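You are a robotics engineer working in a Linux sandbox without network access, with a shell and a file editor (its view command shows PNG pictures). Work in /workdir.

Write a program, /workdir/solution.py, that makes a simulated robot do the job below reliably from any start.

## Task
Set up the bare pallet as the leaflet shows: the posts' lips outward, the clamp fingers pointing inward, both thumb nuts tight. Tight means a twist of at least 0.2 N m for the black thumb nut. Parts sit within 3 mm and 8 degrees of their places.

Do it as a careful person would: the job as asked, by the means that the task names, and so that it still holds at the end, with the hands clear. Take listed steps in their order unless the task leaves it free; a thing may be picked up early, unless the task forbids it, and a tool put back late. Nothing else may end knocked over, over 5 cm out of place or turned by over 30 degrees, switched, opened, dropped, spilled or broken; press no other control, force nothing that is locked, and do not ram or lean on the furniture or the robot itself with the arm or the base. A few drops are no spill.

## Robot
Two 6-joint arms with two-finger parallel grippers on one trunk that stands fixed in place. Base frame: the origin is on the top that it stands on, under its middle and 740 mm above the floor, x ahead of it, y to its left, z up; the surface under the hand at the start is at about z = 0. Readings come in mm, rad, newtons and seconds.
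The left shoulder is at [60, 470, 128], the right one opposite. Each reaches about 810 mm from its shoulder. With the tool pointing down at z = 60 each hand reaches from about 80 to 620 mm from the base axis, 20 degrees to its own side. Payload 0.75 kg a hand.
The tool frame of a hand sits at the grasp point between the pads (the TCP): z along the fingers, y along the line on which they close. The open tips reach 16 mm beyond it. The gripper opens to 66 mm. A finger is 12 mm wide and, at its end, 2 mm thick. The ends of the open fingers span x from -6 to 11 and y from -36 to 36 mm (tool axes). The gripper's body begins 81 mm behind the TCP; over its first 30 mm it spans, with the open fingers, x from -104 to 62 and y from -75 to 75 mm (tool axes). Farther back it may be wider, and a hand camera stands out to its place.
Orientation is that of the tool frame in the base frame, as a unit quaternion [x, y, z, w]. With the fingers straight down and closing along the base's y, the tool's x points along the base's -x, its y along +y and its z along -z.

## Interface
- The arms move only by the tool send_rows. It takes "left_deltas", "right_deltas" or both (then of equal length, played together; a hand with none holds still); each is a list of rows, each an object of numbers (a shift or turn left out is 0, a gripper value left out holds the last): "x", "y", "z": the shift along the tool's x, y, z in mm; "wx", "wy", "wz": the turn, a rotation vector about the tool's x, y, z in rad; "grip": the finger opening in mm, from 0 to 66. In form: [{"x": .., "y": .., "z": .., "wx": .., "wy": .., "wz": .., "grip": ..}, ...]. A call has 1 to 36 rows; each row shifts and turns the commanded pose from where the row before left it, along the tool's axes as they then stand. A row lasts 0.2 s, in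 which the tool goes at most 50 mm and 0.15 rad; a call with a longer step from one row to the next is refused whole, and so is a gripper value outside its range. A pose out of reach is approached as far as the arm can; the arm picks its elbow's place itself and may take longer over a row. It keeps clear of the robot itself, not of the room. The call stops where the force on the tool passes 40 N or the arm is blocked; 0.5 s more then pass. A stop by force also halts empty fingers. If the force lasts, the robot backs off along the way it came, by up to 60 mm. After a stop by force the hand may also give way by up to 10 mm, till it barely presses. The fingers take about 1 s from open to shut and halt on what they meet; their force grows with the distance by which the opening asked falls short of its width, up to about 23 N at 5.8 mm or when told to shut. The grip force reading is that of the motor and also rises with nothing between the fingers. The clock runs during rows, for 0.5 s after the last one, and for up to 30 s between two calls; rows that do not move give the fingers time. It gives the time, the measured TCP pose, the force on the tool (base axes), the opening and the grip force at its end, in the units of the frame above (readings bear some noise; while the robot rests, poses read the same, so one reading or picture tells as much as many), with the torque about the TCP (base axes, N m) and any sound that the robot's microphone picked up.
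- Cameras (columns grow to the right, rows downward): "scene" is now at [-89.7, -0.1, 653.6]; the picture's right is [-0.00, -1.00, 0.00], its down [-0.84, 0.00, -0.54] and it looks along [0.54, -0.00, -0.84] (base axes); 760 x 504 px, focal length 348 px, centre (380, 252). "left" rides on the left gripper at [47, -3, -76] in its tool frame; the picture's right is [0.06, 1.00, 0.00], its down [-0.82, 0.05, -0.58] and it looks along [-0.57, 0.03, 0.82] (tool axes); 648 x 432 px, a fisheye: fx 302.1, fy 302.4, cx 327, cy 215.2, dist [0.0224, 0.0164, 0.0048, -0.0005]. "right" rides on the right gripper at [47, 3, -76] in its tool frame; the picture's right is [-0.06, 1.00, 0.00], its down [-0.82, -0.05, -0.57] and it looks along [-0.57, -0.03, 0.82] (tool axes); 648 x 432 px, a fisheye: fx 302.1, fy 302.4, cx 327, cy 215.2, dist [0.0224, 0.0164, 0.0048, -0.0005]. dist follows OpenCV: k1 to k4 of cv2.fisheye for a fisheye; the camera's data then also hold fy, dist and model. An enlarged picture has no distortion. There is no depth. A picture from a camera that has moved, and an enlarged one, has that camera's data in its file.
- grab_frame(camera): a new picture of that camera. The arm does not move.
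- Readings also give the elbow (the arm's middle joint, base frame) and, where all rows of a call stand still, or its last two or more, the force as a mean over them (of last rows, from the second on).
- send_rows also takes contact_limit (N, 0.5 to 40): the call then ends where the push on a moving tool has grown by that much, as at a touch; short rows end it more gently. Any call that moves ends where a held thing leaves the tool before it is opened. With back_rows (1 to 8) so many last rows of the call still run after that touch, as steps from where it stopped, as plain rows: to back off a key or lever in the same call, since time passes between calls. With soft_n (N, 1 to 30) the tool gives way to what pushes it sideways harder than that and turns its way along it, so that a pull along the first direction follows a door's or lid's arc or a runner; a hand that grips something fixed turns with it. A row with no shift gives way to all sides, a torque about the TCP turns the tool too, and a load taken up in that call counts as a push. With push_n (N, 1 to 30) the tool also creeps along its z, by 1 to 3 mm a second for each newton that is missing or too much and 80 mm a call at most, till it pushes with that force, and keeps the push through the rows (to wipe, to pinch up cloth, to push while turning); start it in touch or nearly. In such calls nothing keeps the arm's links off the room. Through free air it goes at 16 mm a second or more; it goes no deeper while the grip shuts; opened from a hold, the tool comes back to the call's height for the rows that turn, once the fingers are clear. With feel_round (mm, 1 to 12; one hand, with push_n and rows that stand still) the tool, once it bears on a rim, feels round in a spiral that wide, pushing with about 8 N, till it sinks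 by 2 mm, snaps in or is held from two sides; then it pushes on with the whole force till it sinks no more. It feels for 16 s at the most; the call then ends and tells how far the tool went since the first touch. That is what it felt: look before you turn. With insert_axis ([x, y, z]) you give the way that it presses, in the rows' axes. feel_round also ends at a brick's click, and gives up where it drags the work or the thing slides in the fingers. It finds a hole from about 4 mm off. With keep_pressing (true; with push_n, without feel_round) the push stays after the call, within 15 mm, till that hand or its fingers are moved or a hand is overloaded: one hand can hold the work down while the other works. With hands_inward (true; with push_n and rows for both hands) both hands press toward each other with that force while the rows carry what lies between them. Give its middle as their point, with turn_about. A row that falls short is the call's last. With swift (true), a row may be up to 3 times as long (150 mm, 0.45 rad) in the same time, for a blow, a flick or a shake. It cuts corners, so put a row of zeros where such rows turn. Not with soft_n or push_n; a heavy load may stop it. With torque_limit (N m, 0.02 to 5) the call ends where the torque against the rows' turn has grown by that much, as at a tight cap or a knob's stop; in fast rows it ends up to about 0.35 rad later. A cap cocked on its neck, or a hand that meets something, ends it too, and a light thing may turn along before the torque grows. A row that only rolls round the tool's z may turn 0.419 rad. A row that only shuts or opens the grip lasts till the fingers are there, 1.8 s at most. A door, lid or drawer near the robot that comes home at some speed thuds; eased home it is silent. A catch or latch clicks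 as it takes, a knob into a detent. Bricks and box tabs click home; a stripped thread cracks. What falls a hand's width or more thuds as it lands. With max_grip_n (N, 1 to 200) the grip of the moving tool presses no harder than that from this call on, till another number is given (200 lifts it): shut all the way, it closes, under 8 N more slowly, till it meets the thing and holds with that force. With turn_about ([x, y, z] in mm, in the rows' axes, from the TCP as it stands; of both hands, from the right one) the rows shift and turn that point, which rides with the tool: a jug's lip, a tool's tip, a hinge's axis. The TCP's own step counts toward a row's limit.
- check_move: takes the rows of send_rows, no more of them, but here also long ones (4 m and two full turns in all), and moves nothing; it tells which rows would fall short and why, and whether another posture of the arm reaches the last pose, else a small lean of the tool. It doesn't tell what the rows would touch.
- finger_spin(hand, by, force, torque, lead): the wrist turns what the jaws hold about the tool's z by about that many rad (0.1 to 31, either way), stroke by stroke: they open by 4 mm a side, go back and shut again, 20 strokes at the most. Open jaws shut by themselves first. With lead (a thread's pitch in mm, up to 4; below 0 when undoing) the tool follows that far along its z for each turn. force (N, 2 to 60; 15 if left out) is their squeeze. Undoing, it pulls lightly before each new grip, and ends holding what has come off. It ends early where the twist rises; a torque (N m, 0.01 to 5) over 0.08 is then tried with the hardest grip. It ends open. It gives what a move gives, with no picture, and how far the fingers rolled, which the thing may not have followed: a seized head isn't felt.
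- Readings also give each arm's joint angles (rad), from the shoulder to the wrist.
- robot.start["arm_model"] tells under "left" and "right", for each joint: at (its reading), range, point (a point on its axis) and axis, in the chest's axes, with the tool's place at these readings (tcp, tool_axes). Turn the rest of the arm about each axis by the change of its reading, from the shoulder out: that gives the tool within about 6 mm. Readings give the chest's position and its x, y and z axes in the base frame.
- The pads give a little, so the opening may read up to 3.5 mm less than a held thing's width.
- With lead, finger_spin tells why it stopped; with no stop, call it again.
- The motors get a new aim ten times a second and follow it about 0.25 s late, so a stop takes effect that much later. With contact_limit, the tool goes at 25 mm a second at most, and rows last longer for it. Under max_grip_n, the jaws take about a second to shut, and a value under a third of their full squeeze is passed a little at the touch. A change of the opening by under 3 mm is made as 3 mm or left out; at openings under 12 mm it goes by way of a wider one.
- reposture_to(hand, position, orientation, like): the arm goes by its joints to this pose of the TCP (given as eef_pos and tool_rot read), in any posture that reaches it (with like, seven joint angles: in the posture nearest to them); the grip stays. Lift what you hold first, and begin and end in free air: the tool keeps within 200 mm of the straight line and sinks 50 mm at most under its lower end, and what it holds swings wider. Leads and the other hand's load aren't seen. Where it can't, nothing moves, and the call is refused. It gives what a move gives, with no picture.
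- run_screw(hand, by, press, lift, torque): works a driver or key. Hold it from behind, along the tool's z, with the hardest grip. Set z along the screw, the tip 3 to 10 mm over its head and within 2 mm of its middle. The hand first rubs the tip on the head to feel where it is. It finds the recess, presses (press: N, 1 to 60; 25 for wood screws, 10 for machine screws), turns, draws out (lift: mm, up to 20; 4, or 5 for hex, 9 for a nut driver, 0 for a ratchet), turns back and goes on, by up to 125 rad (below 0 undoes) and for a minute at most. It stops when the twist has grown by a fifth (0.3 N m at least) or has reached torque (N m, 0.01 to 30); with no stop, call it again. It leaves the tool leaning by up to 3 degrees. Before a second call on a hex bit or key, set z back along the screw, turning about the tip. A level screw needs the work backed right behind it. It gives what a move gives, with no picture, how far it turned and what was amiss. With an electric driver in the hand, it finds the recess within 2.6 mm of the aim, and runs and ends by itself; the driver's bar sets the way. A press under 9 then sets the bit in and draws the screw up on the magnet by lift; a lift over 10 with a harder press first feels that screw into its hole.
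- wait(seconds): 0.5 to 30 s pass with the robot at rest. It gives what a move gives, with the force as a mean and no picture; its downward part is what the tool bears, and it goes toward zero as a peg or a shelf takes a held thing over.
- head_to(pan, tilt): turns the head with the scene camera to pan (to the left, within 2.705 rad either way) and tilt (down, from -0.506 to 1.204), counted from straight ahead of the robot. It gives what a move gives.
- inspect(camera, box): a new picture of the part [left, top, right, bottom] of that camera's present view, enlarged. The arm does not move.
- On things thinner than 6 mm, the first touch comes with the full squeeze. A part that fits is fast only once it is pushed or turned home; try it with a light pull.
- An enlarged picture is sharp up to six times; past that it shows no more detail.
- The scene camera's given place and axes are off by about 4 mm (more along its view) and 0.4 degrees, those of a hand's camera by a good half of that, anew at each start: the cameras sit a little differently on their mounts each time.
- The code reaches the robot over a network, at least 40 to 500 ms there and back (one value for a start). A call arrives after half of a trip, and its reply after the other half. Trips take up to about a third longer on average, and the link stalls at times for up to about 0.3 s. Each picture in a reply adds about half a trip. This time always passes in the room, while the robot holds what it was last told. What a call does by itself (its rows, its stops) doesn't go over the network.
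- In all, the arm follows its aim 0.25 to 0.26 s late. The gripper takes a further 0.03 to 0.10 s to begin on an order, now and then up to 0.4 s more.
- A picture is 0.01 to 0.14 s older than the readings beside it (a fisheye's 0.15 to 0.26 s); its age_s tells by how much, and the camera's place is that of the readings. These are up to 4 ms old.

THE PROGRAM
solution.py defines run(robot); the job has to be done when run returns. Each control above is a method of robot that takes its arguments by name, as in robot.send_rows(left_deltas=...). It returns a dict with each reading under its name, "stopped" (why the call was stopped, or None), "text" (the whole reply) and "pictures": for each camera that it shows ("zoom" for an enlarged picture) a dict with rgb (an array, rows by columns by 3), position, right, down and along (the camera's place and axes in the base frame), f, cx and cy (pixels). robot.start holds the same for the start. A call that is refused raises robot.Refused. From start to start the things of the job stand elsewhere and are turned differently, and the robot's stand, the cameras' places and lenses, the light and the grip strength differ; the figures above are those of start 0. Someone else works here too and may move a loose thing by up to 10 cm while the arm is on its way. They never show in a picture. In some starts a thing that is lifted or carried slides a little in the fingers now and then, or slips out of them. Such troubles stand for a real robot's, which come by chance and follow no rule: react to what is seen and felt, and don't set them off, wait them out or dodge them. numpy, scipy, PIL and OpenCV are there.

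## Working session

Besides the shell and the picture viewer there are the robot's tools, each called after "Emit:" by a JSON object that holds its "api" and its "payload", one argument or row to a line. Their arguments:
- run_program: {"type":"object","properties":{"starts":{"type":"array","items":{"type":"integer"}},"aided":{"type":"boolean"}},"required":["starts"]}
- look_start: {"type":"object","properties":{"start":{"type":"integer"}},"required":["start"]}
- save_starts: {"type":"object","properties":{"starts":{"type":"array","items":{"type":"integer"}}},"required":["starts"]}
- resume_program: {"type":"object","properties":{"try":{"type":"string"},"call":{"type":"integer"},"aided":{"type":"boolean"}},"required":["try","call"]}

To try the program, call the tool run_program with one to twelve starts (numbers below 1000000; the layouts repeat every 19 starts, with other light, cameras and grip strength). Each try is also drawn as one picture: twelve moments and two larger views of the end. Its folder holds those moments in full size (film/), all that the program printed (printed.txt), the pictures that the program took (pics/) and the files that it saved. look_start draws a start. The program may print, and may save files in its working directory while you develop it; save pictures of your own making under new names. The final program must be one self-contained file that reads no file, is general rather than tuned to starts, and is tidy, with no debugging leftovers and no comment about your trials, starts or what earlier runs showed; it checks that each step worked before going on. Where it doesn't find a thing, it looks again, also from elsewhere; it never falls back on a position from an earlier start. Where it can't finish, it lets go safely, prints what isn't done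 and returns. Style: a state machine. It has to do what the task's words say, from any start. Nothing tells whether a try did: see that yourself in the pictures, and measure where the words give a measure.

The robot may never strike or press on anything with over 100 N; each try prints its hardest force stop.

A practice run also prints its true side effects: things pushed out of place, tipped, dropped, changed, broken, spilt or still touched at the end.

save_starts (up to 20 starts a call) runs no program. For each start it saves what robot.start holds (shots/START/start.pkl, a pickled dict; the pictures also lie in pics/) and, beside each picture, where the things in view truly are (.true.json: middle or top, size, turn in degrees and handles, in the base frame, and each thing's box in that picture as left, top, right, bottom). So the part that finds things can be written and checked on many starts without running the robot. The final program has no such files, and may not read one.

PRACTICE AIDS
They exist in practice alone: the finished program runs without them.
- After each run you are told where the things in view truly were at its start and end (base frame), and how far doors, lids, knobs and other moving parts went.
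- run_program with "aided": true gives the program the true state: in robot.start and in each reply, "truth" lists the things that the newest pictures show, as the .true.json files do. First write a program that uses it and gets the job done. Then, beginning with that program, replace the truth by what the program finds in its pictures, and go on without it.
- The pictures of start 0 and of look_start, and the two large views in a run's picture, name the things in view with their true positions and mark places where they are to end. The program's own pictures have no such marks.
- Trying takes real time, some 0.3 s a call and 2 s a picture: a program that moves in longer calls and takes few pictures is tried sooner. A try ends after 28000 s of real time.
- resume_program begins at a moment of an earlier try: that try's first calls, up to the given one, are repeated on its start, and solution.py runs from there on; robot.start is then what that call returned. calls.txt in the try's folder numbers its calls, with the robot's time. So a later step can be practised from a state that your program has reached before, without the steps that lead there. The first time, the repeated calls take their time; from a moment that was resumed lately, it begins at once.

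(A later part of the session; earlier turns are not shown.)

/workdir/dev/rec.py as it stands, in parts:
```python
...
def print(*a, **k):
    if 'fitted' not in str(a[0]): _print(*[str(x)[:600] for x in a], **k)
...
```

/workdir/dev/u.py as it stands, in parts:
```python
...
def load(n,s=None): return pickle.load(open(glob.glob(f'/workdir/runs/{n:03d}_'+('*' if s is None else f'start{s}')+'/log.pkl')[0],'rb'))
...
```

View /workdir/runs/035_start114/film.png

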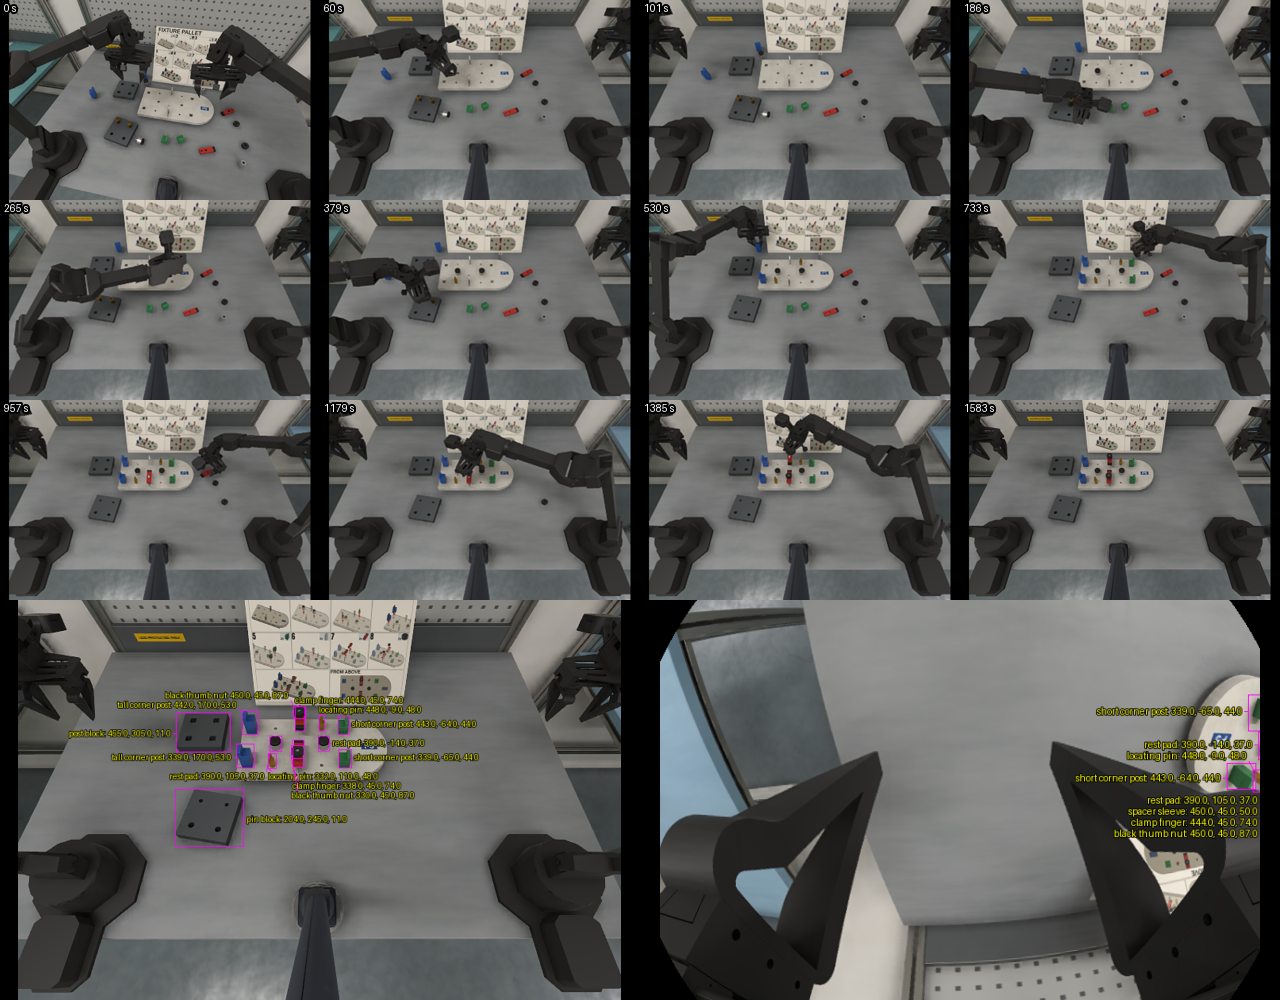

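View /workdir/runs/035_start111/film.png

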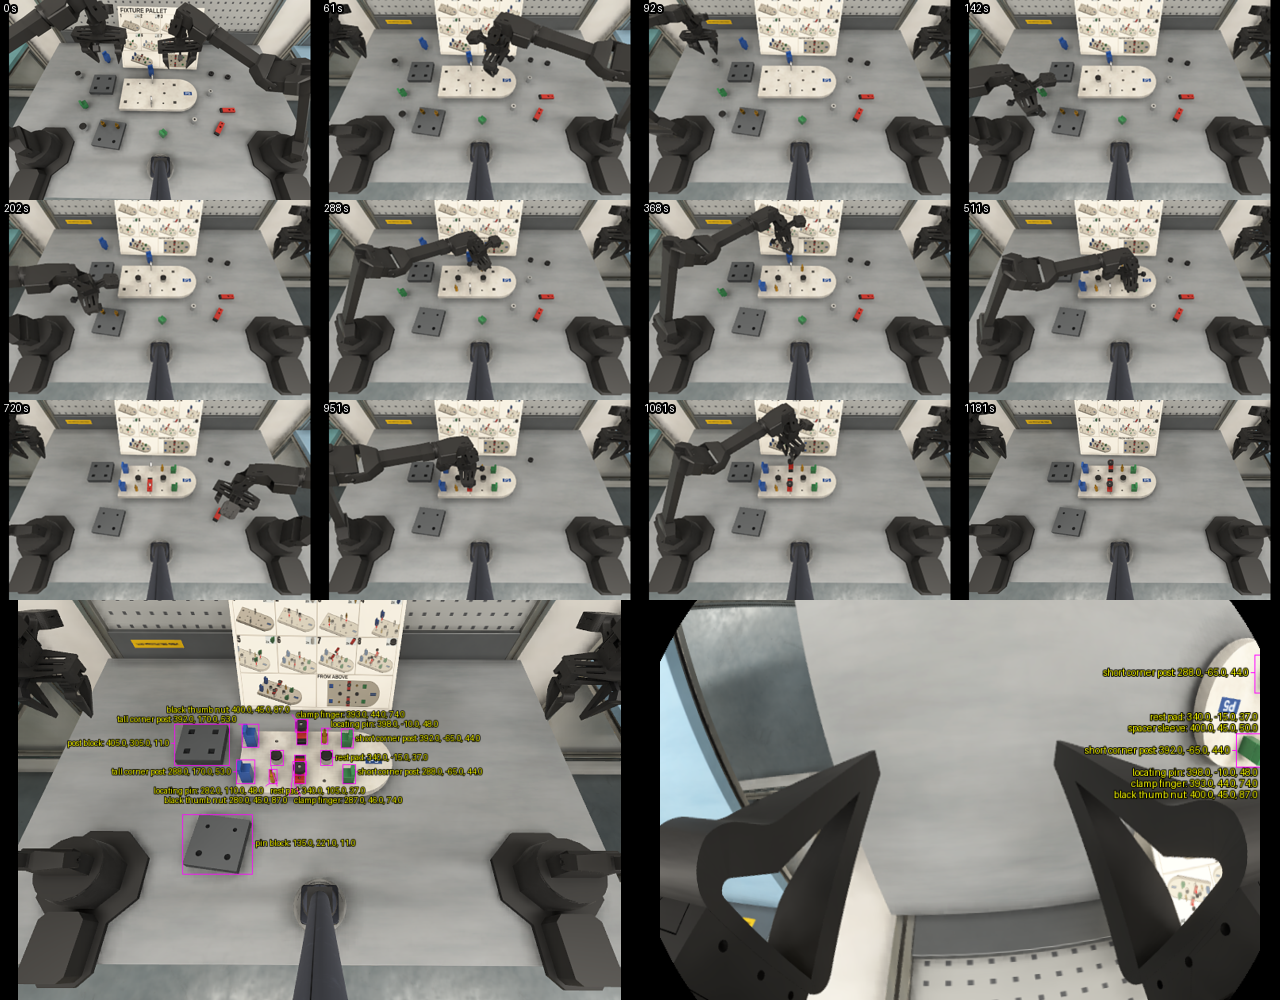

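```bash
cd /workdir; ls runs/035_start114 runs/035_start114/film; tail -5 runs/035_start114/printed.txt; md5sum solution.py
```

```text
runs/035_start114:
calls.txt
film
film.png
pics
printed.txt
solution.py

runs/035_start114/film:
00_0s.png
01_60s.png
02_101s.png
03_186s.png
04_265s.png
05_379s.png
06_530s.png
07_733s.png
08_957s.png
09_1179s.png
10_1385s.png
11_1583s.png
thumb nut fitted
thumb nut tightened to 0.42 N m
thumb nut fitted
thumb nut tightened to 0.42 N m
The pallet is set up.
547bbe61d7c2c5d02050126b8009da82  solution.py
```

Emit:
{"api": "run_program", "payload": {
  "starts": [117,118,119,120,121,122,123]
}}

```text
start 117: the program ran to its end; ended at 1190 s after 658 calls; force stops 0; side effects: none; picture: runs/036_start117/film.png
truly, at the start (base frame, mm): tall corner post middle [290.0, 456.0, 37.0], turned 4.0 degrees; tall corner post middle [120.0, 61.0, 37.0], turned -76.0 degrees; short corner post middle [289.0, 228.0, 28.0], turned 6.0 degrees; short corner post middle [429.0, 139.0, 28.0], turned -82.0 degrees; rest pad middle [64.0, 48.0, 21.0], turned 178.0 degrees; locating pin middle [203.0, 303.0, 38.0], turned -99.0 degrees; rest pad middle [199.0, 387.0, 21.0], turned -3.0 degrees; locating pin middle [194.0, 241.0, 38.0], turned -99.0 degrees; spacer sleeve middle [336.0, -220.0, 18.0], turned -71.0 degrees; clamp finger middle [6.0, -261.0, 6.0], turned 107.0 degrees; spacer sleeve middle [399.0, -314.0, 18.0], turned 59.0 degrees; clamp finger middle [102.0, -145.0, 6.0], turned 39.0 degrees; black thumb nut middle [136.0, 0.0, 8.0], turned 147.0 degrees; black thumb nut middle [427.0, -146.0, 8.0], turned -80.0 degrees; bare pallet middle [290.0, 10.0, 47.0], turned -90.0 degrees; post block middle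 [355.0, 305.0, 11.0], turned -90.0 degrees
truly, at the end (base frame, mm): tall corner post middle [342.0, 170.0, 53.0], turned -90.0 degrees; tall corner post middle [238.0, 170.0, 53.0], turned -90.0 degrees; short corner post middle [342.0, -65.0, 44.0], turned 90.0 degrees; short corner post middle [238.0, -65.0, 44.0], turned 90.0 degrees; rest pad middle [290.0, -15.0, 37.0], turned -90.0 degrees; locating pin middle [348.0, -10.0, 48.0], turned 8.0 degrees; rest pad middle [290.0, 105.0, 37.0], turned -32.0 degrees; locating pin middle [232.0, 110.0, 48.0], turned -89.0 degrees; spacer sleeve middle [230.0, 46.0, 50.0], turned -86.0 degrees; clamp finger middle [342.0, 46.0, 74.0], turned -90.0 degrees; spacer sleeve middle [350.0, 45.0, 50.0], turned 73.0 degrees; clamp finger middle [237.0, 45.0, 74.0], turned 90.0 degrees; black thumb nut middle [230.0, 45.0, 87.0], turned 142.0 degrees; black thumb nut middle [350.0, 45.0, 87.0], turned -167.0 degrees; post block middle [355.0, 305.0, 11.0], turned -90.0 degrees; pin block middle [168.0, 277.0, 11.0], turned -99.0 degrees
rest pad fitted
rest pad fitted
locating pin fitted
locating pin fitted
tall post fitted
tall post fitted
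short post fitted
short post fitted
spacer sleeve fitted
spacer sleeve fitted
clamp finger fitted
clamp finger fitted
thumb nut fitted
thumb nut tightened to 0.44 N m
thumb nut fitted
thumb nut tightened to 0.42 N m
The pallet is set up.

start 118: the program ran to its end; ended at 1417 s after 729 calls; force stops 0; side effects: none; picture: runs/036_start118/film.png
truly, at the start (base frame, mm): tall corner post middle [457.0, 449.0, 37.0], turned -48.0 degrees; tall corner post middle [510.0, 228.0, 37.0], turned -42.0 degrees; short corner post middle [196.0, 178.0, 28.0], turned 34.0 degrees; short corner post middle [550.0, 436.0, 28.0], turned -81.0 degrees; rest pad middle [100.0, 68.0, 21.0], turned 170.0 degrees; locating pin middle [347.0, 332.0, 38.0], turned -85.0 degrees; rest pad middle [384.0, 427.0, 21.0], turned -29.0 degrees; locating pin middle [352.0, 270.0, 38.0], turned -85.0 degrees; spacer sleeve middle [256.0, 38.0, 18.0], turned 131.0 degrees; clamp finger middle [337.0, -388.0, 6.0], turned 115.0 degrees; spacer sleeve middle [558.0, -362.0, 18.0], turned 157.0 degrees; clamp finger middle [630.0, -155.0, 6.0], turned 59.0 degrees; black thumb nut middle [536.0, -179.0, 8.0], turned 8.0 degrees; black thumb nut middle [266.0, -34.0, 8.0], turned 7.0 degrees; pin block middle [319.0, 298.0, 11.0], turned -85.0 degrees; bare pallet middle [390.0, 10.0, 47.0], turned -90.0 degrees
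truly, at the end (base frame, mm): tall corner post middle [338.0, 170.0, 53.0], turned -90.0 degrees; tall corner post middle [442.0, 170.0, 53.0], turned -90.0 degrees; short corner post middle [338.0, -65.0, 44.0], turned 90.0 degrees; short corner post middle [442.0, -65.0, 44.0], turned 90.0 degrees; rest pad middle [390.0, -15.0, 37.0], turned 142.0 degrees; locating pin middle [448.0, -10.0, 48.0], turned -117.0 degrees; rest pad middle [390.0, 105.0, 37.0], turned -59.0 degrees; locating pin middle [332.0, 110.0, 48.0], turned -114.0 degrees; spacer sleeve middle [330.0, 45.0, 50.0], turned 147.0 degrees; clamp finger middle [337.0, 46.0, 74.0], turned 90.0 degrees; spacer sleeve middle [450.0, 46.0, 50.0], turned -149.0 degrees; clamp finger middle [443.0, 44.0, 74.0], turned -90.0 degrees; black thumb nut middle [450.0, 45.0, 87.0], turned 85.0 degrees; black thumb nut middle [330.0, 45.0, 87.0], turned -78.0 degrees; pin block middle [318.0, 298.0, 11.0], turned -85.0 degrees; post block middle [455.0, 305.0, 11.0], turned -90.0 degrees
rest pad fitted
rest pad fitted
locating pin fitted
locating pin fitted
tall post fitted
tall post fitted
short post fitted
short post fitted
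spacer sleeve fitted
spacer sleeve fitted
clamp finger fitted
clamp finger fitted
thumb nut fitted
thumb nut tightened to 0.49 N m
thumb nut fitted
thumb nut tightened to 0.34 N m
The pallet is set up.

start 119: the program ran to its end; ended at 1342 s after 698 calls; force stops 0; side effects: none; picture: runs/036_start119/film.png
truly, at the start (base frame, mm): tall corner post middle [300.0, 455.0, 37.0], turned 10.0 degrees; tall corner post middle [364.0, 231.0, 37.0], turned 90.0 degrees; short corner post middle [516.0, 38.0, 28.0], turned -171.0 degrees; short corner post middle [597.0, 287.0, 28.0], turned -171.0 degrees; rest pad middle [261.0, 130.0, 21.0], turned -138.0 degrees; locating pin middle [231.0, 347.0, 38.0], turned -84.0 degrees; rest pad middle [521.0, 174.0, 21.0], turned 4.0 degrees; locating pin middle [237.0, 285.0, 38.0], turned -84.0 degrees; spacer sleeve middle [393.0, -252.0, 18.0], turned 33.0 degrees; clamp finger middle [158.0, 48.0, 6.0], turned -52.0 degrees; spacer sleeve middle [450.0, -233.0, 18.0], turned 140.0 degrees; clamp finger middle [320.0, -249.0, 6.0], turned 136.0 degrees; black thumb nut middle [184.0, -354.0, 8.0], turned 150.0 degrees; black thumb nut middle [455.0, -325.0, 8.0], turned -146.0 degrees; post block middle [455.0, 305.0, 11.0], turned -90.0 degrees; bare pallet middle [390.0, 10.0, 47.0], turned -90.0 degrees
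truly, at the end (base frame, mm): tall corner post middle [338.0, 171.0, 53.0], turned -90.0 degrees; tall corner post middle [442.0, 170.0, 53.0], turned -90.0 degrees; short corner post middle [442.0, -64.0, 44.0], turned 90.0 degrees; short corner post middle [338.0, -65.0, 44.0], turned 90.0 degrees; rest pad middle [390.0, 105.0, 37.0], turned -140.0 degrees; locating pin middle [448.0, -10.0, 48.0], turned 16.0 degrees; rest pad middle [390.0, -15.0, 37.0], turned -40.0 degrees; locating pin middle [332.0, 110.0, 48.0], turned -97.0 degrees; spacer sleeve middle [450.0, 46.0, 50.0], turned 151.0 degrees; clamp finger middle [337.0, 45.0, 74.0], turned 90.0 degrees; spacer sleeve middle [330.0, 46.0, 50.0], turned 137.0 degrees; clamp finger middle [443.0, 45.0, 74.0], turned -90.0 degrees; black thumb nut middle [450.0, 45.0, 87.0], turned -92.0 degrees; black thumb nut middle [330.0, 45.0, 87.0], turned -115.0 degrees; pin block middle [203.0, 313.0, 11.0], turned -84.0 degrees; post block middle [455.0, 305.0, 11.0], turned -90.0 degrees
rest pad fitted
rest pad fitted
locating pin fitted
locating pin fitted
tall post fitted
tall post fitted
short post fitted
short post fitted
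spacer sleeve fitted
spacer sleeve fitted
clamp finger fitted
clamp finger fitted
thumb nut fitted
thumb nut tightened to 0.41 N m
thumb nut fitted
thumb nut tightened to 0.37 N m
The pallet is set up.

start 120: the program ran to its end; ended at 1465 s after 803 calls; force stops 0; side effects: none; picture: runs/036_start120/film.png
truly, at the start (base frame, mm): tall corner post middle [510.0, 267.0, 37.0], turned -122.0 degrees; tall corner post middle [495.0, 121.0, 37.0], turned -61.0 degrees; short corner post middle [508.0, 342.0, 13.0], turned 115.0 degrees; short corner post middle [194.0, 32.0, 28.0], turned 62.0 degrees; rest pad middle [121.0, 85.0, 21.0], turned -111.0 degrees; locating pin middle [289.0, 302.0, 38.0], turned -90.0 degrees; rest pad middle [95.0, 205.0, 21.0], turned -69.0 degrees; locating pin middle [290.0, 240.0, 38.0], turned -90.0 degrees; spacer sleeve middle [229.0, -369.0, 18.0], turned 72.0 degrees; clamp finger middle [135.0, -25.0, 6.0], turned 163.0 degrees; spacer sleeve middle [66.0, -58.0, 18.0], turned 56.0 degrees; clamp finger middle [439.0, -271.0, 6.0], turned 78.0 degrees; black thumb nut middle [123.0, -201.0, 8.0], turned -167.0 degrees; black thumb nut middle [217.0, -433.0, 8.0], turned -47.0 degrees; bare pallet middle [340.0, -40.0, 47.0], turned -90.0 degrees; pin block middle [259.0, 271.0, 11.0], turned -90.0 degrees
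truly, at the end (base frame, mm): tall corner post middle [288.0, 120.0, 53.0], turned -90.0 degrees; tall corner post middle [392.0, 120.0, 53.0], turned -90.0 degrees; short corner post middle [392.0, -114.0, 44.0], turned 90.0 degrees; short corner post middle [288.0, -115.0, 44.0], turned 90.0 degrees; rest pad middle [340.0, -64.0, 37.0], turned -128.0 degrees; locating pin middle [282.0, 60.0, 48.0], turned -111.0 degrees; rest pad middle [340.0, 55.0, 37.0], turned -40.0 degrees; locating pin middle [398.0, -60.0, 48.0], turned -120.0 degrees; spacer sleeve middle [400.0, -4.0, 50.0], turned 174.0 degrees; clamp finger middle [287.0, -5.0, 74.0], turned 90.0 degrees; clamp finger middle [392.0, -4.0, 74.0], turned -90.0 degrees; black thumb nut middle [280.0, -5.0, 87.0], turned 118.0 degrees; black thumb nut middle [400.0, -5.0, 87.0], turned -152.0 degrees; post block middle [395.0, 282.0, 11.0], turned -86.0 degrees; pin block middle [258.0, 271.0, 11.0], turned -89.0 degrees
rest pad fitted
rest pad fitted
locating pin fitted
locating pin fitted
tall post fitted
tall post fitted
short post fitted
short post fitted
approach: the right arm cannot go on there
approach: the left arm cannot go on there
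spacer sleeve fitted
spacer sleeve fitted
clamp finger fitted
clamp finger fitted
thumb nut fitted
thumb nut tightened to 0.36 N m
thumb nut fitted
tighten: the thumb nut is not tight yet
thumb nut tightened to 0.40 N m
The pallet is set up.

start 121: the program ran to its end; ended at 1738 s after 772 calls; force stops 0; side effects: none; picture: runs/036_start121/film.png
truly, at the start (base frame, mm): tall corner post middle [478.0, 202.0, 37.0], turned 160.0 degrees; tall corner post middle [220.0, 107.0, 37.0], turned 180.0 degrees; short corner post middle [258.0, 447.0, 28.0], turned 136.0 degrees; short corner post middle [498.0, 272.0, 28.0], turned -46.0 degrees; rest pad middle [244.0, 505.0, 21.0], turned 13.0 degrees; locating pin middle [281.0, 369.0, 38.0], turned -89.0 degrees; rest pad middle [179.0, 218.0, 21.0], turned -60.0 degrees; locating pin middle [282.0, 307.0, 38.0], turned -89.0 degrees; spacer sleeve middle [126.0, -100.0, 18.0], turned 107.0 degrees; clamp finger middle [341.0, -178.0, 6.0], turned 4.0 degrees; spacer sleeve middle [156.0, -189.0, 18.0], turned 132.0 degrees; clamp finger middle [220.0, -238.0, 6.0], turned -6.0 degrees; black thumb nut middle [449.0, -216.0, 8.0], turned 73.0 degrees; black thumb nut middle [478.0, -22.0, 8.0], turned -33.0 degrees; bare pallet middle [340.0, 60.0, 47.0], turned -90.0 degrees; pin block middle [250.0, 337.0, 11.0], turned -89.0 degrees
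truly, at the end (base frame, mm): tall corner post middle [288.0, 220.0, 53.0], turned -90.0 degrees; tall corner post middle [392.0, 220.0, 53.0], turned -90.0 degrees; short corner post middle [392.0, -15.0, 44.0], turned 90.0 degrees; short corner post middle [288.0, -15.0, 44.0], turned 90.0 degrees; rest pad middle [340.0, 35.0, 37.0], turned 56.0 degrees; locating pin middle [282.0, 160.0, 48.0], turned -112.0 degrees; rest pad middle [340.0, 155.0, 37.0], turned -23.0 degrees; locating pin middle [398.0, 40.0, 48.0], turned -116.0 degrees; spacer sleeve middle [401.0, 95.0, 50.0], turned 169.0 degrees; clamp finger middle [393.0, 94.0, 74.0], turned -90.0 degrees; clamp finger middle [288.0, 94.0, 74.0], turned 90.0 degrees; black thumb nut middle [280.0, 95.0, 87.0], turned 107.0 degrees; black thumb nut middle [400.0, 95.0, 87.0], turned -26.0 degrees; post block middle [405.0, 355.0, 11.0], turned -90.0 degrees; pin block middle [250.0, 337.0, 11.0], turned -89.0 degrees; bare pallet middle [340.0, 60.0, 47.0], turned -90.0 degrees
grip: stopped in row 10 (left hand): the held thing left the tool; the commanded pose is now the measured one
approach: the rest pad is not between the fingers
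rest pad fitted
carry: stopped in row 5 (left hand): the held thing left the tool; the commanded pose is now the measured one
rest pad fitted
locating pin fitted
locating pin fitted
tall post fitted
tall post fitted
short post fitted
short post fitted
spacer sleeve fitted
spacer sleeve fitted
clamp finger fitted
clamp finger fitted
thumb nut fitted
thumb nut tightened to 0.41 N m
thumb nut fitted
thumb nut tightened to 0.50 N m
The pallet is set up.

start 122: the program ran to its end; ended at 1328 s after 684 calls; force stops 0; side effects: none; picture: runs/036_start122/film.png
truly, at the start (base frame, mm): tall corner post middle [438.0, 466.0, 37.0], turned -172.0 degrees; tall corner post middle [561.0, 372.0, 37.0], turned 135.0 degrees; short corner post middle [169.0, 64.0, 28.0], turned 153.0 degrees; short corner post middle [252.0, 79.0, 28.0], turned -79.0 degrees; rest pad middle [180.0, 172.0, 21.0], turned -140.0 degrees; locating pin middle [341.0, 378.0, 38.0], turned -86.0 degrees; rest pad middle [187.0, -5.0, 21.0], turned 143.0 degrees; locating pin middle [345.0, 316.0, 38.0], turned -86.0 degrees; spacer sleeve middle [134.0, -122.0, 18.0], turned 138.0 degrees; clamp finger middle [536.0, -136.0, 6.0], turned 89.0 degrees; spacer sleeve middle [421.0, -337.0, 18.0], turned 84.0 degrees; clamp finger middle [598.0, -347.0, 6.0], turned -118.0 degrees; black thumb nut middle [297.0, -413.0, 8.0], turned 115.0 degrees; black thumb nut middle [518.0, -257.0, 8.0], turned -117.0 degrees; bare pallet middle [390.0, 10.0, 47.0], turned -90.0 degrees; pin block middle [312.0, 345.0, 11.0], turned -86.0 degrees
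truly, at the end (base frame, mm): tall corner post middle [338.0, 170.0, 53.0], turned -90.0 degrees; tall corner post middle [442.0, 170.0, 53.0], turned -90.0 degrees; short corner post middle [338.0, -65.0, 44.0], turned 92.0 degrees; short corner post middle [442.0, -64.0, 44.0], turned 90.0 degrees; rest pad middle [390.0, -15.0, 37.0], turned -125.0 degrees; locating pin middle [332.0, 110.0, 48.0], turned -109.0 degrees; rest pad middle [390.0, 105.0, 37.0], turned 172.0 degrees; locating pin middle [448.0, -10.0, 48.0], turned 64.0 degrees; clamp finger middle [338.0, 46.0, 74.0], turned 90.0 degrees; spacer sleeve middle [451.0, 45.0, 50.0], turned 41.0 degrees; clamp finger middle [443.0, 45.0, 74.0], turned -90.0 degrees; black thumb nut middle [450.0, 45.0, 87.0], turned -104.0 degrees; black thumb nut middle [330.0, 45.0, 87.0], turned -143.0 degrees; pin block middle [312.0, 345.0, 11.0], turned -86.0 degrees; post block middle [455.0, 305.0, 11.0], turned -90.0 degrees
rest pad fitted
rest pad fitted
locating pin fitted
locating pin fitted
tall post fitted
tall post fitted
short post fitted
short post fitted
spacer sleeve fitted
spacer sleeve fitted
clamp finger fitted
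clamp finger fitted
thumb nut fitted
thumb nut tightened to 0.42 N m
thumb nut fitted
thumb nut tightened to 0.37 N m
The pallet is set up.

start 123: the program ran to its end; ended at 1511 s after 730 calls; force stops 0; side effects: none; picture: runs/036_start123/film.png
truly, at the start (base frame, mm): tall corner post middle [538.0, 157.0, 37.0], turned 162.0 degrees; tall corner post middle [257.0, 64.0, 37.0], turned -148.0 degrees; short corner post middle [359.0, 403.0, 28.0], turned 40.0 degrees; short corner post middle [537.0, 39.0, 28.0], turned -117.0 degrees; rest pad middle [267.0, 133.0, 21.0], turned 159.0 degrees; locating pin middle [244.0, 334.0, 38.0], turned -88.0 degrees; rest pad middle [333.0, 325.0, 21.0], turned 90.0 degrees; locating pin middle [246.0, 272.0, 38.0], turned -88.0 degrees; spacer sleeve middle [220.0, -158.0, 18.0], turned -93.0 degrees; clamp finger middle [622.0, -377.0, 6.0], turned 105.0 degrees; spacer sleeve middle [270.0, -264.0, 18.0], turned 61.0 degrees; clamp finger middle [225.0, -89.0, 6.0], turned -128.0 degrees; black thumb nut middle [400.0, -280.0, 8.0], turned 69.0 degrees; black thumb nut middle [207.0, -344.0, 8.0], turned -115.0 degrees; bare pallet middle [390.0, 10.0, 47.0], turned -90.0 degrees; pin block middle [214.0, 302.0, 11.0], turned -88.0 degrees
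truly, at the end (base frame, mm): tall corner post middle [442.0, 171.0, 53.0], turned -90.0 degrees; tall corner post middle [338.0, 170.0, 53.0], turned -90.0 degrees; short corner post middle [338.0, -65.0, 44.0], turned 90.0 degrees; short corner post middle [443.0, -64.0, 44.0], turned 90.0 degrees; rest pad middle [390.0, -15.0, 37.0], turned 116.0 degrees; locating pin middle [448.0, -10.0, 48.0], turned -2.0 degrees; rest pad middle [390.0, 105.0, 37.0], turned 61.0 degrees; locating pin middle [332.0, 110.0, 48.0], turned -94.0 degrees; spacer sleeve middle [331.0, 46.0, 50.0], turned -167.0 degrees; clamp finger middle [443.0, 45.0, 74.0], turned -90.0 degrees; spacer sleeve middle [451.0, 46.0, 50.0], turned -75.0 degrees; clamp finger middle [337.0, 46.0, 74.0], turned 89.0 degrees; black thumb nut middle [330.0, 45.0, 87.0], turned 70.0 degrees; black thumb nut middle [450.0, 45.0, 87.0], turned 87.0 degrees; pin block middle [214.0, 302.0, 11.0], turned -88.0 degrees; post block middle [455.0, 305.0, 11.0], turned -90.0 degrees
rest pad fitted
rest pad fitted
locating pin fitted
locating pin fitted
tall post fitted
tall post fitted
short post fitted
short post fitted
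spacer sleeve fitted
spacer sleeve fitted
clamp finger fitted
clamp finger fitted
thumb nut fitted
thumb nut tightened to 0.38 N m
thumb nut fitted
thumb nut tightened to 0.40 N m
The pallet is set up.
```

View /workdir/runs/036_start120/film.png

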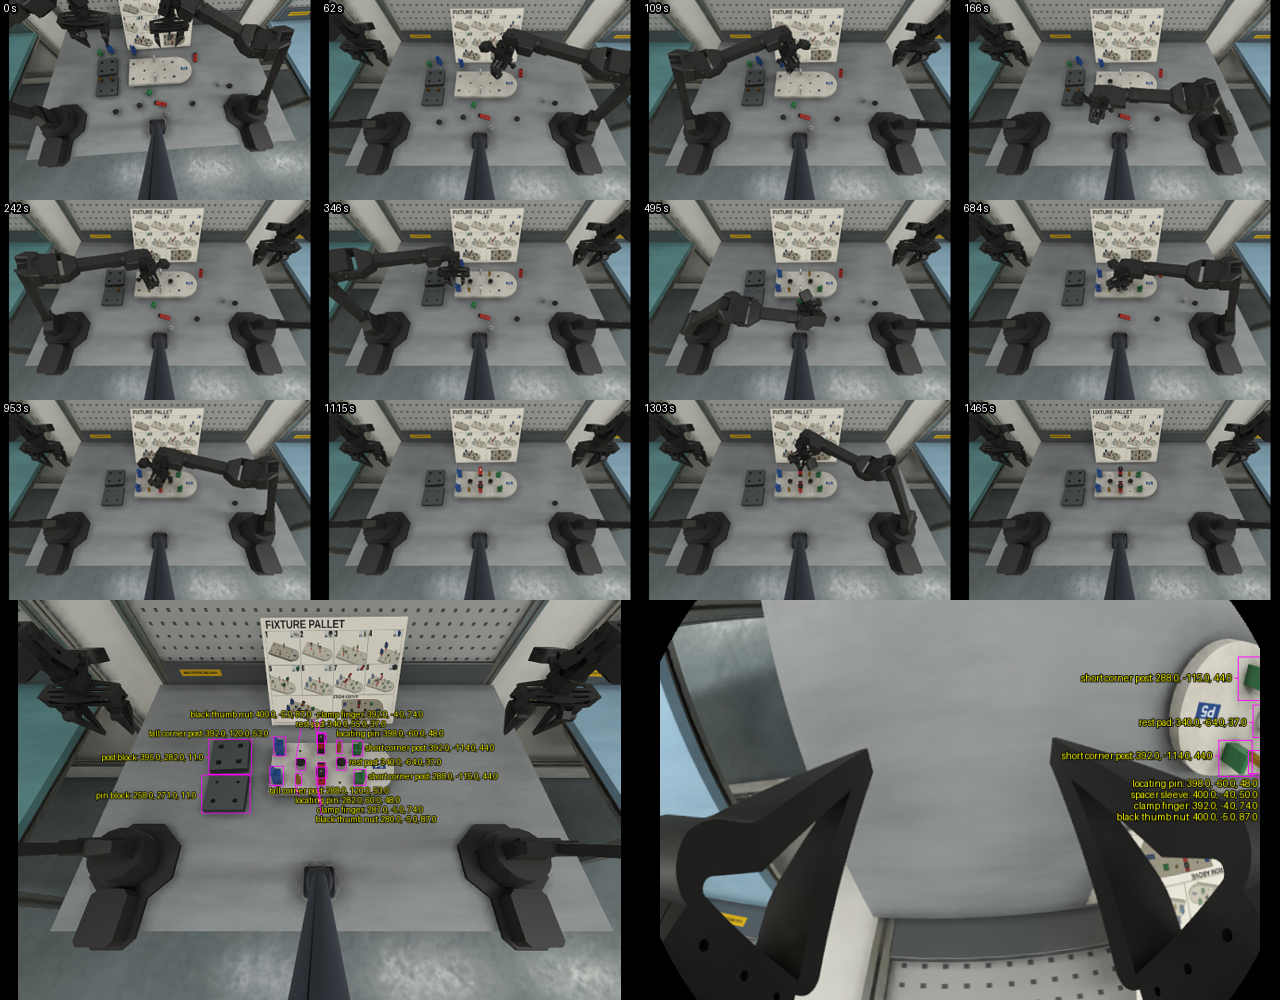

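View /workdir/runs/036_start121/film.png

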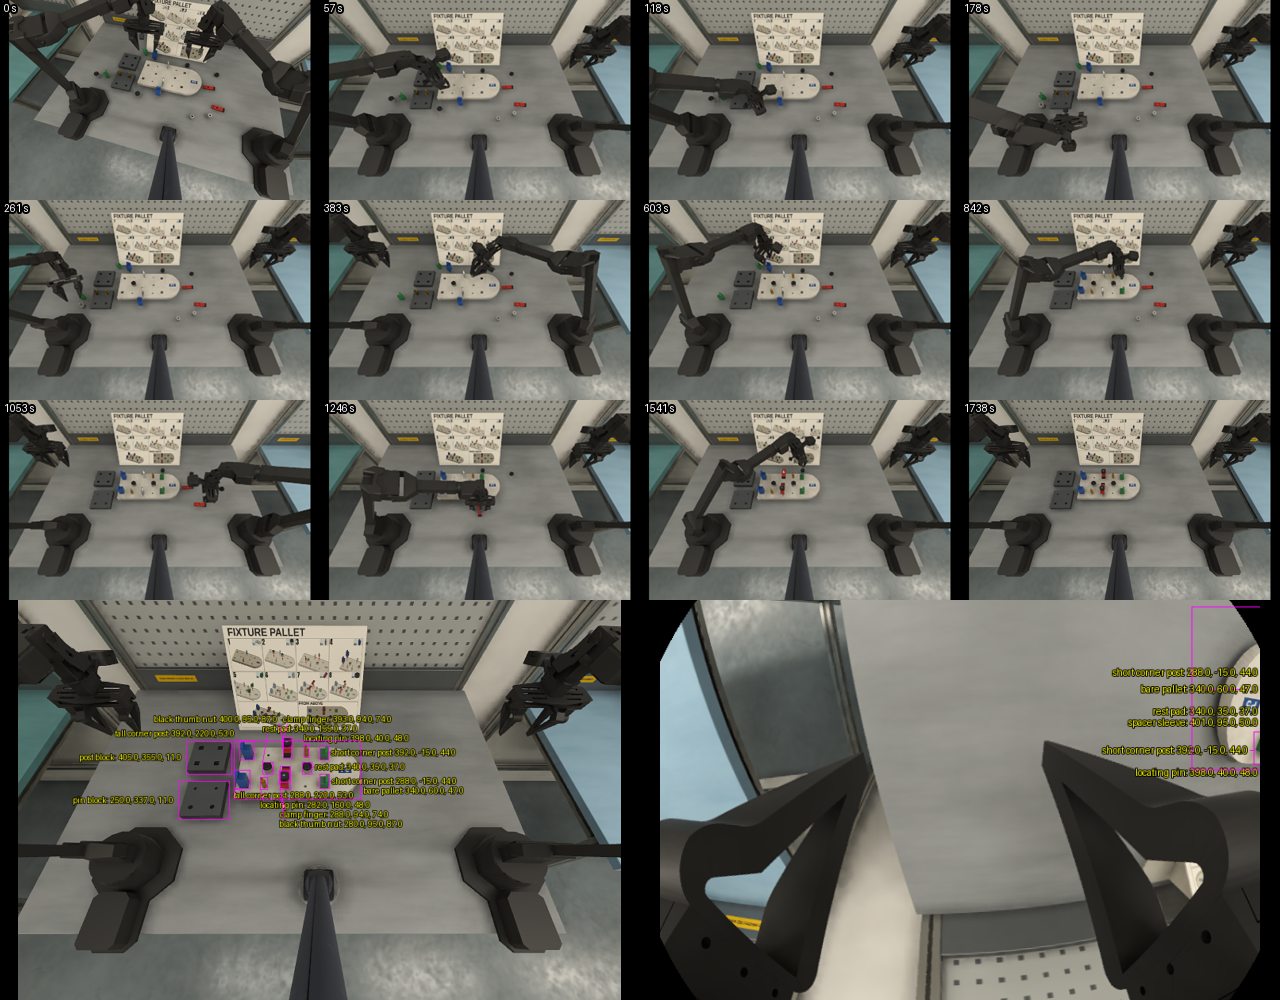

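```bash
cd /workdir; md5sum solution.py runs/036_start120/solution.py runs/035_start111/solution.py dev/final_035.py; python3 - <<'E'
import json,glob
for f in sorted(glob.glob('/workdir/shots/6/pics/*.true.json')):
    for t in json.load(open(f))['things']:
        if 'block' in t['name'] or 'short' in t['name']: print(f[-22:],t['name'],t['centre'],t['yaw'])
E
```

```text
547bbe61d7c2c5d02050126b8009da82  solution.py
547bbe61d7c2c5d02050126b8009da82  runs/036_start120/solution.py
547bbe61d7c2c5d02050126b8009da82  runs/035_start111/solution.py
547bbe61d7c2c5d02050126b8009da82  dev/final_035.py
ics/000_left.true.json short corner post [508.0, 342.0, 13.0] 115.0
ics/000_left.true.json short corner post [194.0, 32.0, 28.0] 62.0
ics/000_left.true.json post block [395.0, 282.0, 11.0] -86.0
cs/000_right.true.json short corner post [508.0, 342.0, 13.0] 115.0
cs/000_right.true.json short corner post [194.0, 32.0, 28.0] 62.0
cs/000_right.true.json post block [395.0, 282.0, 11.0] -86.0
cs/000_scene.true.json short corner post [508.0, 342.0, 13.0] 115.0
cs/000_scene.true.json short corner post [194.0, 32.0, 28.0] 62.0
cs/000_scene.true.json post block [395.0, 282.0, 11.0] -86.0
```

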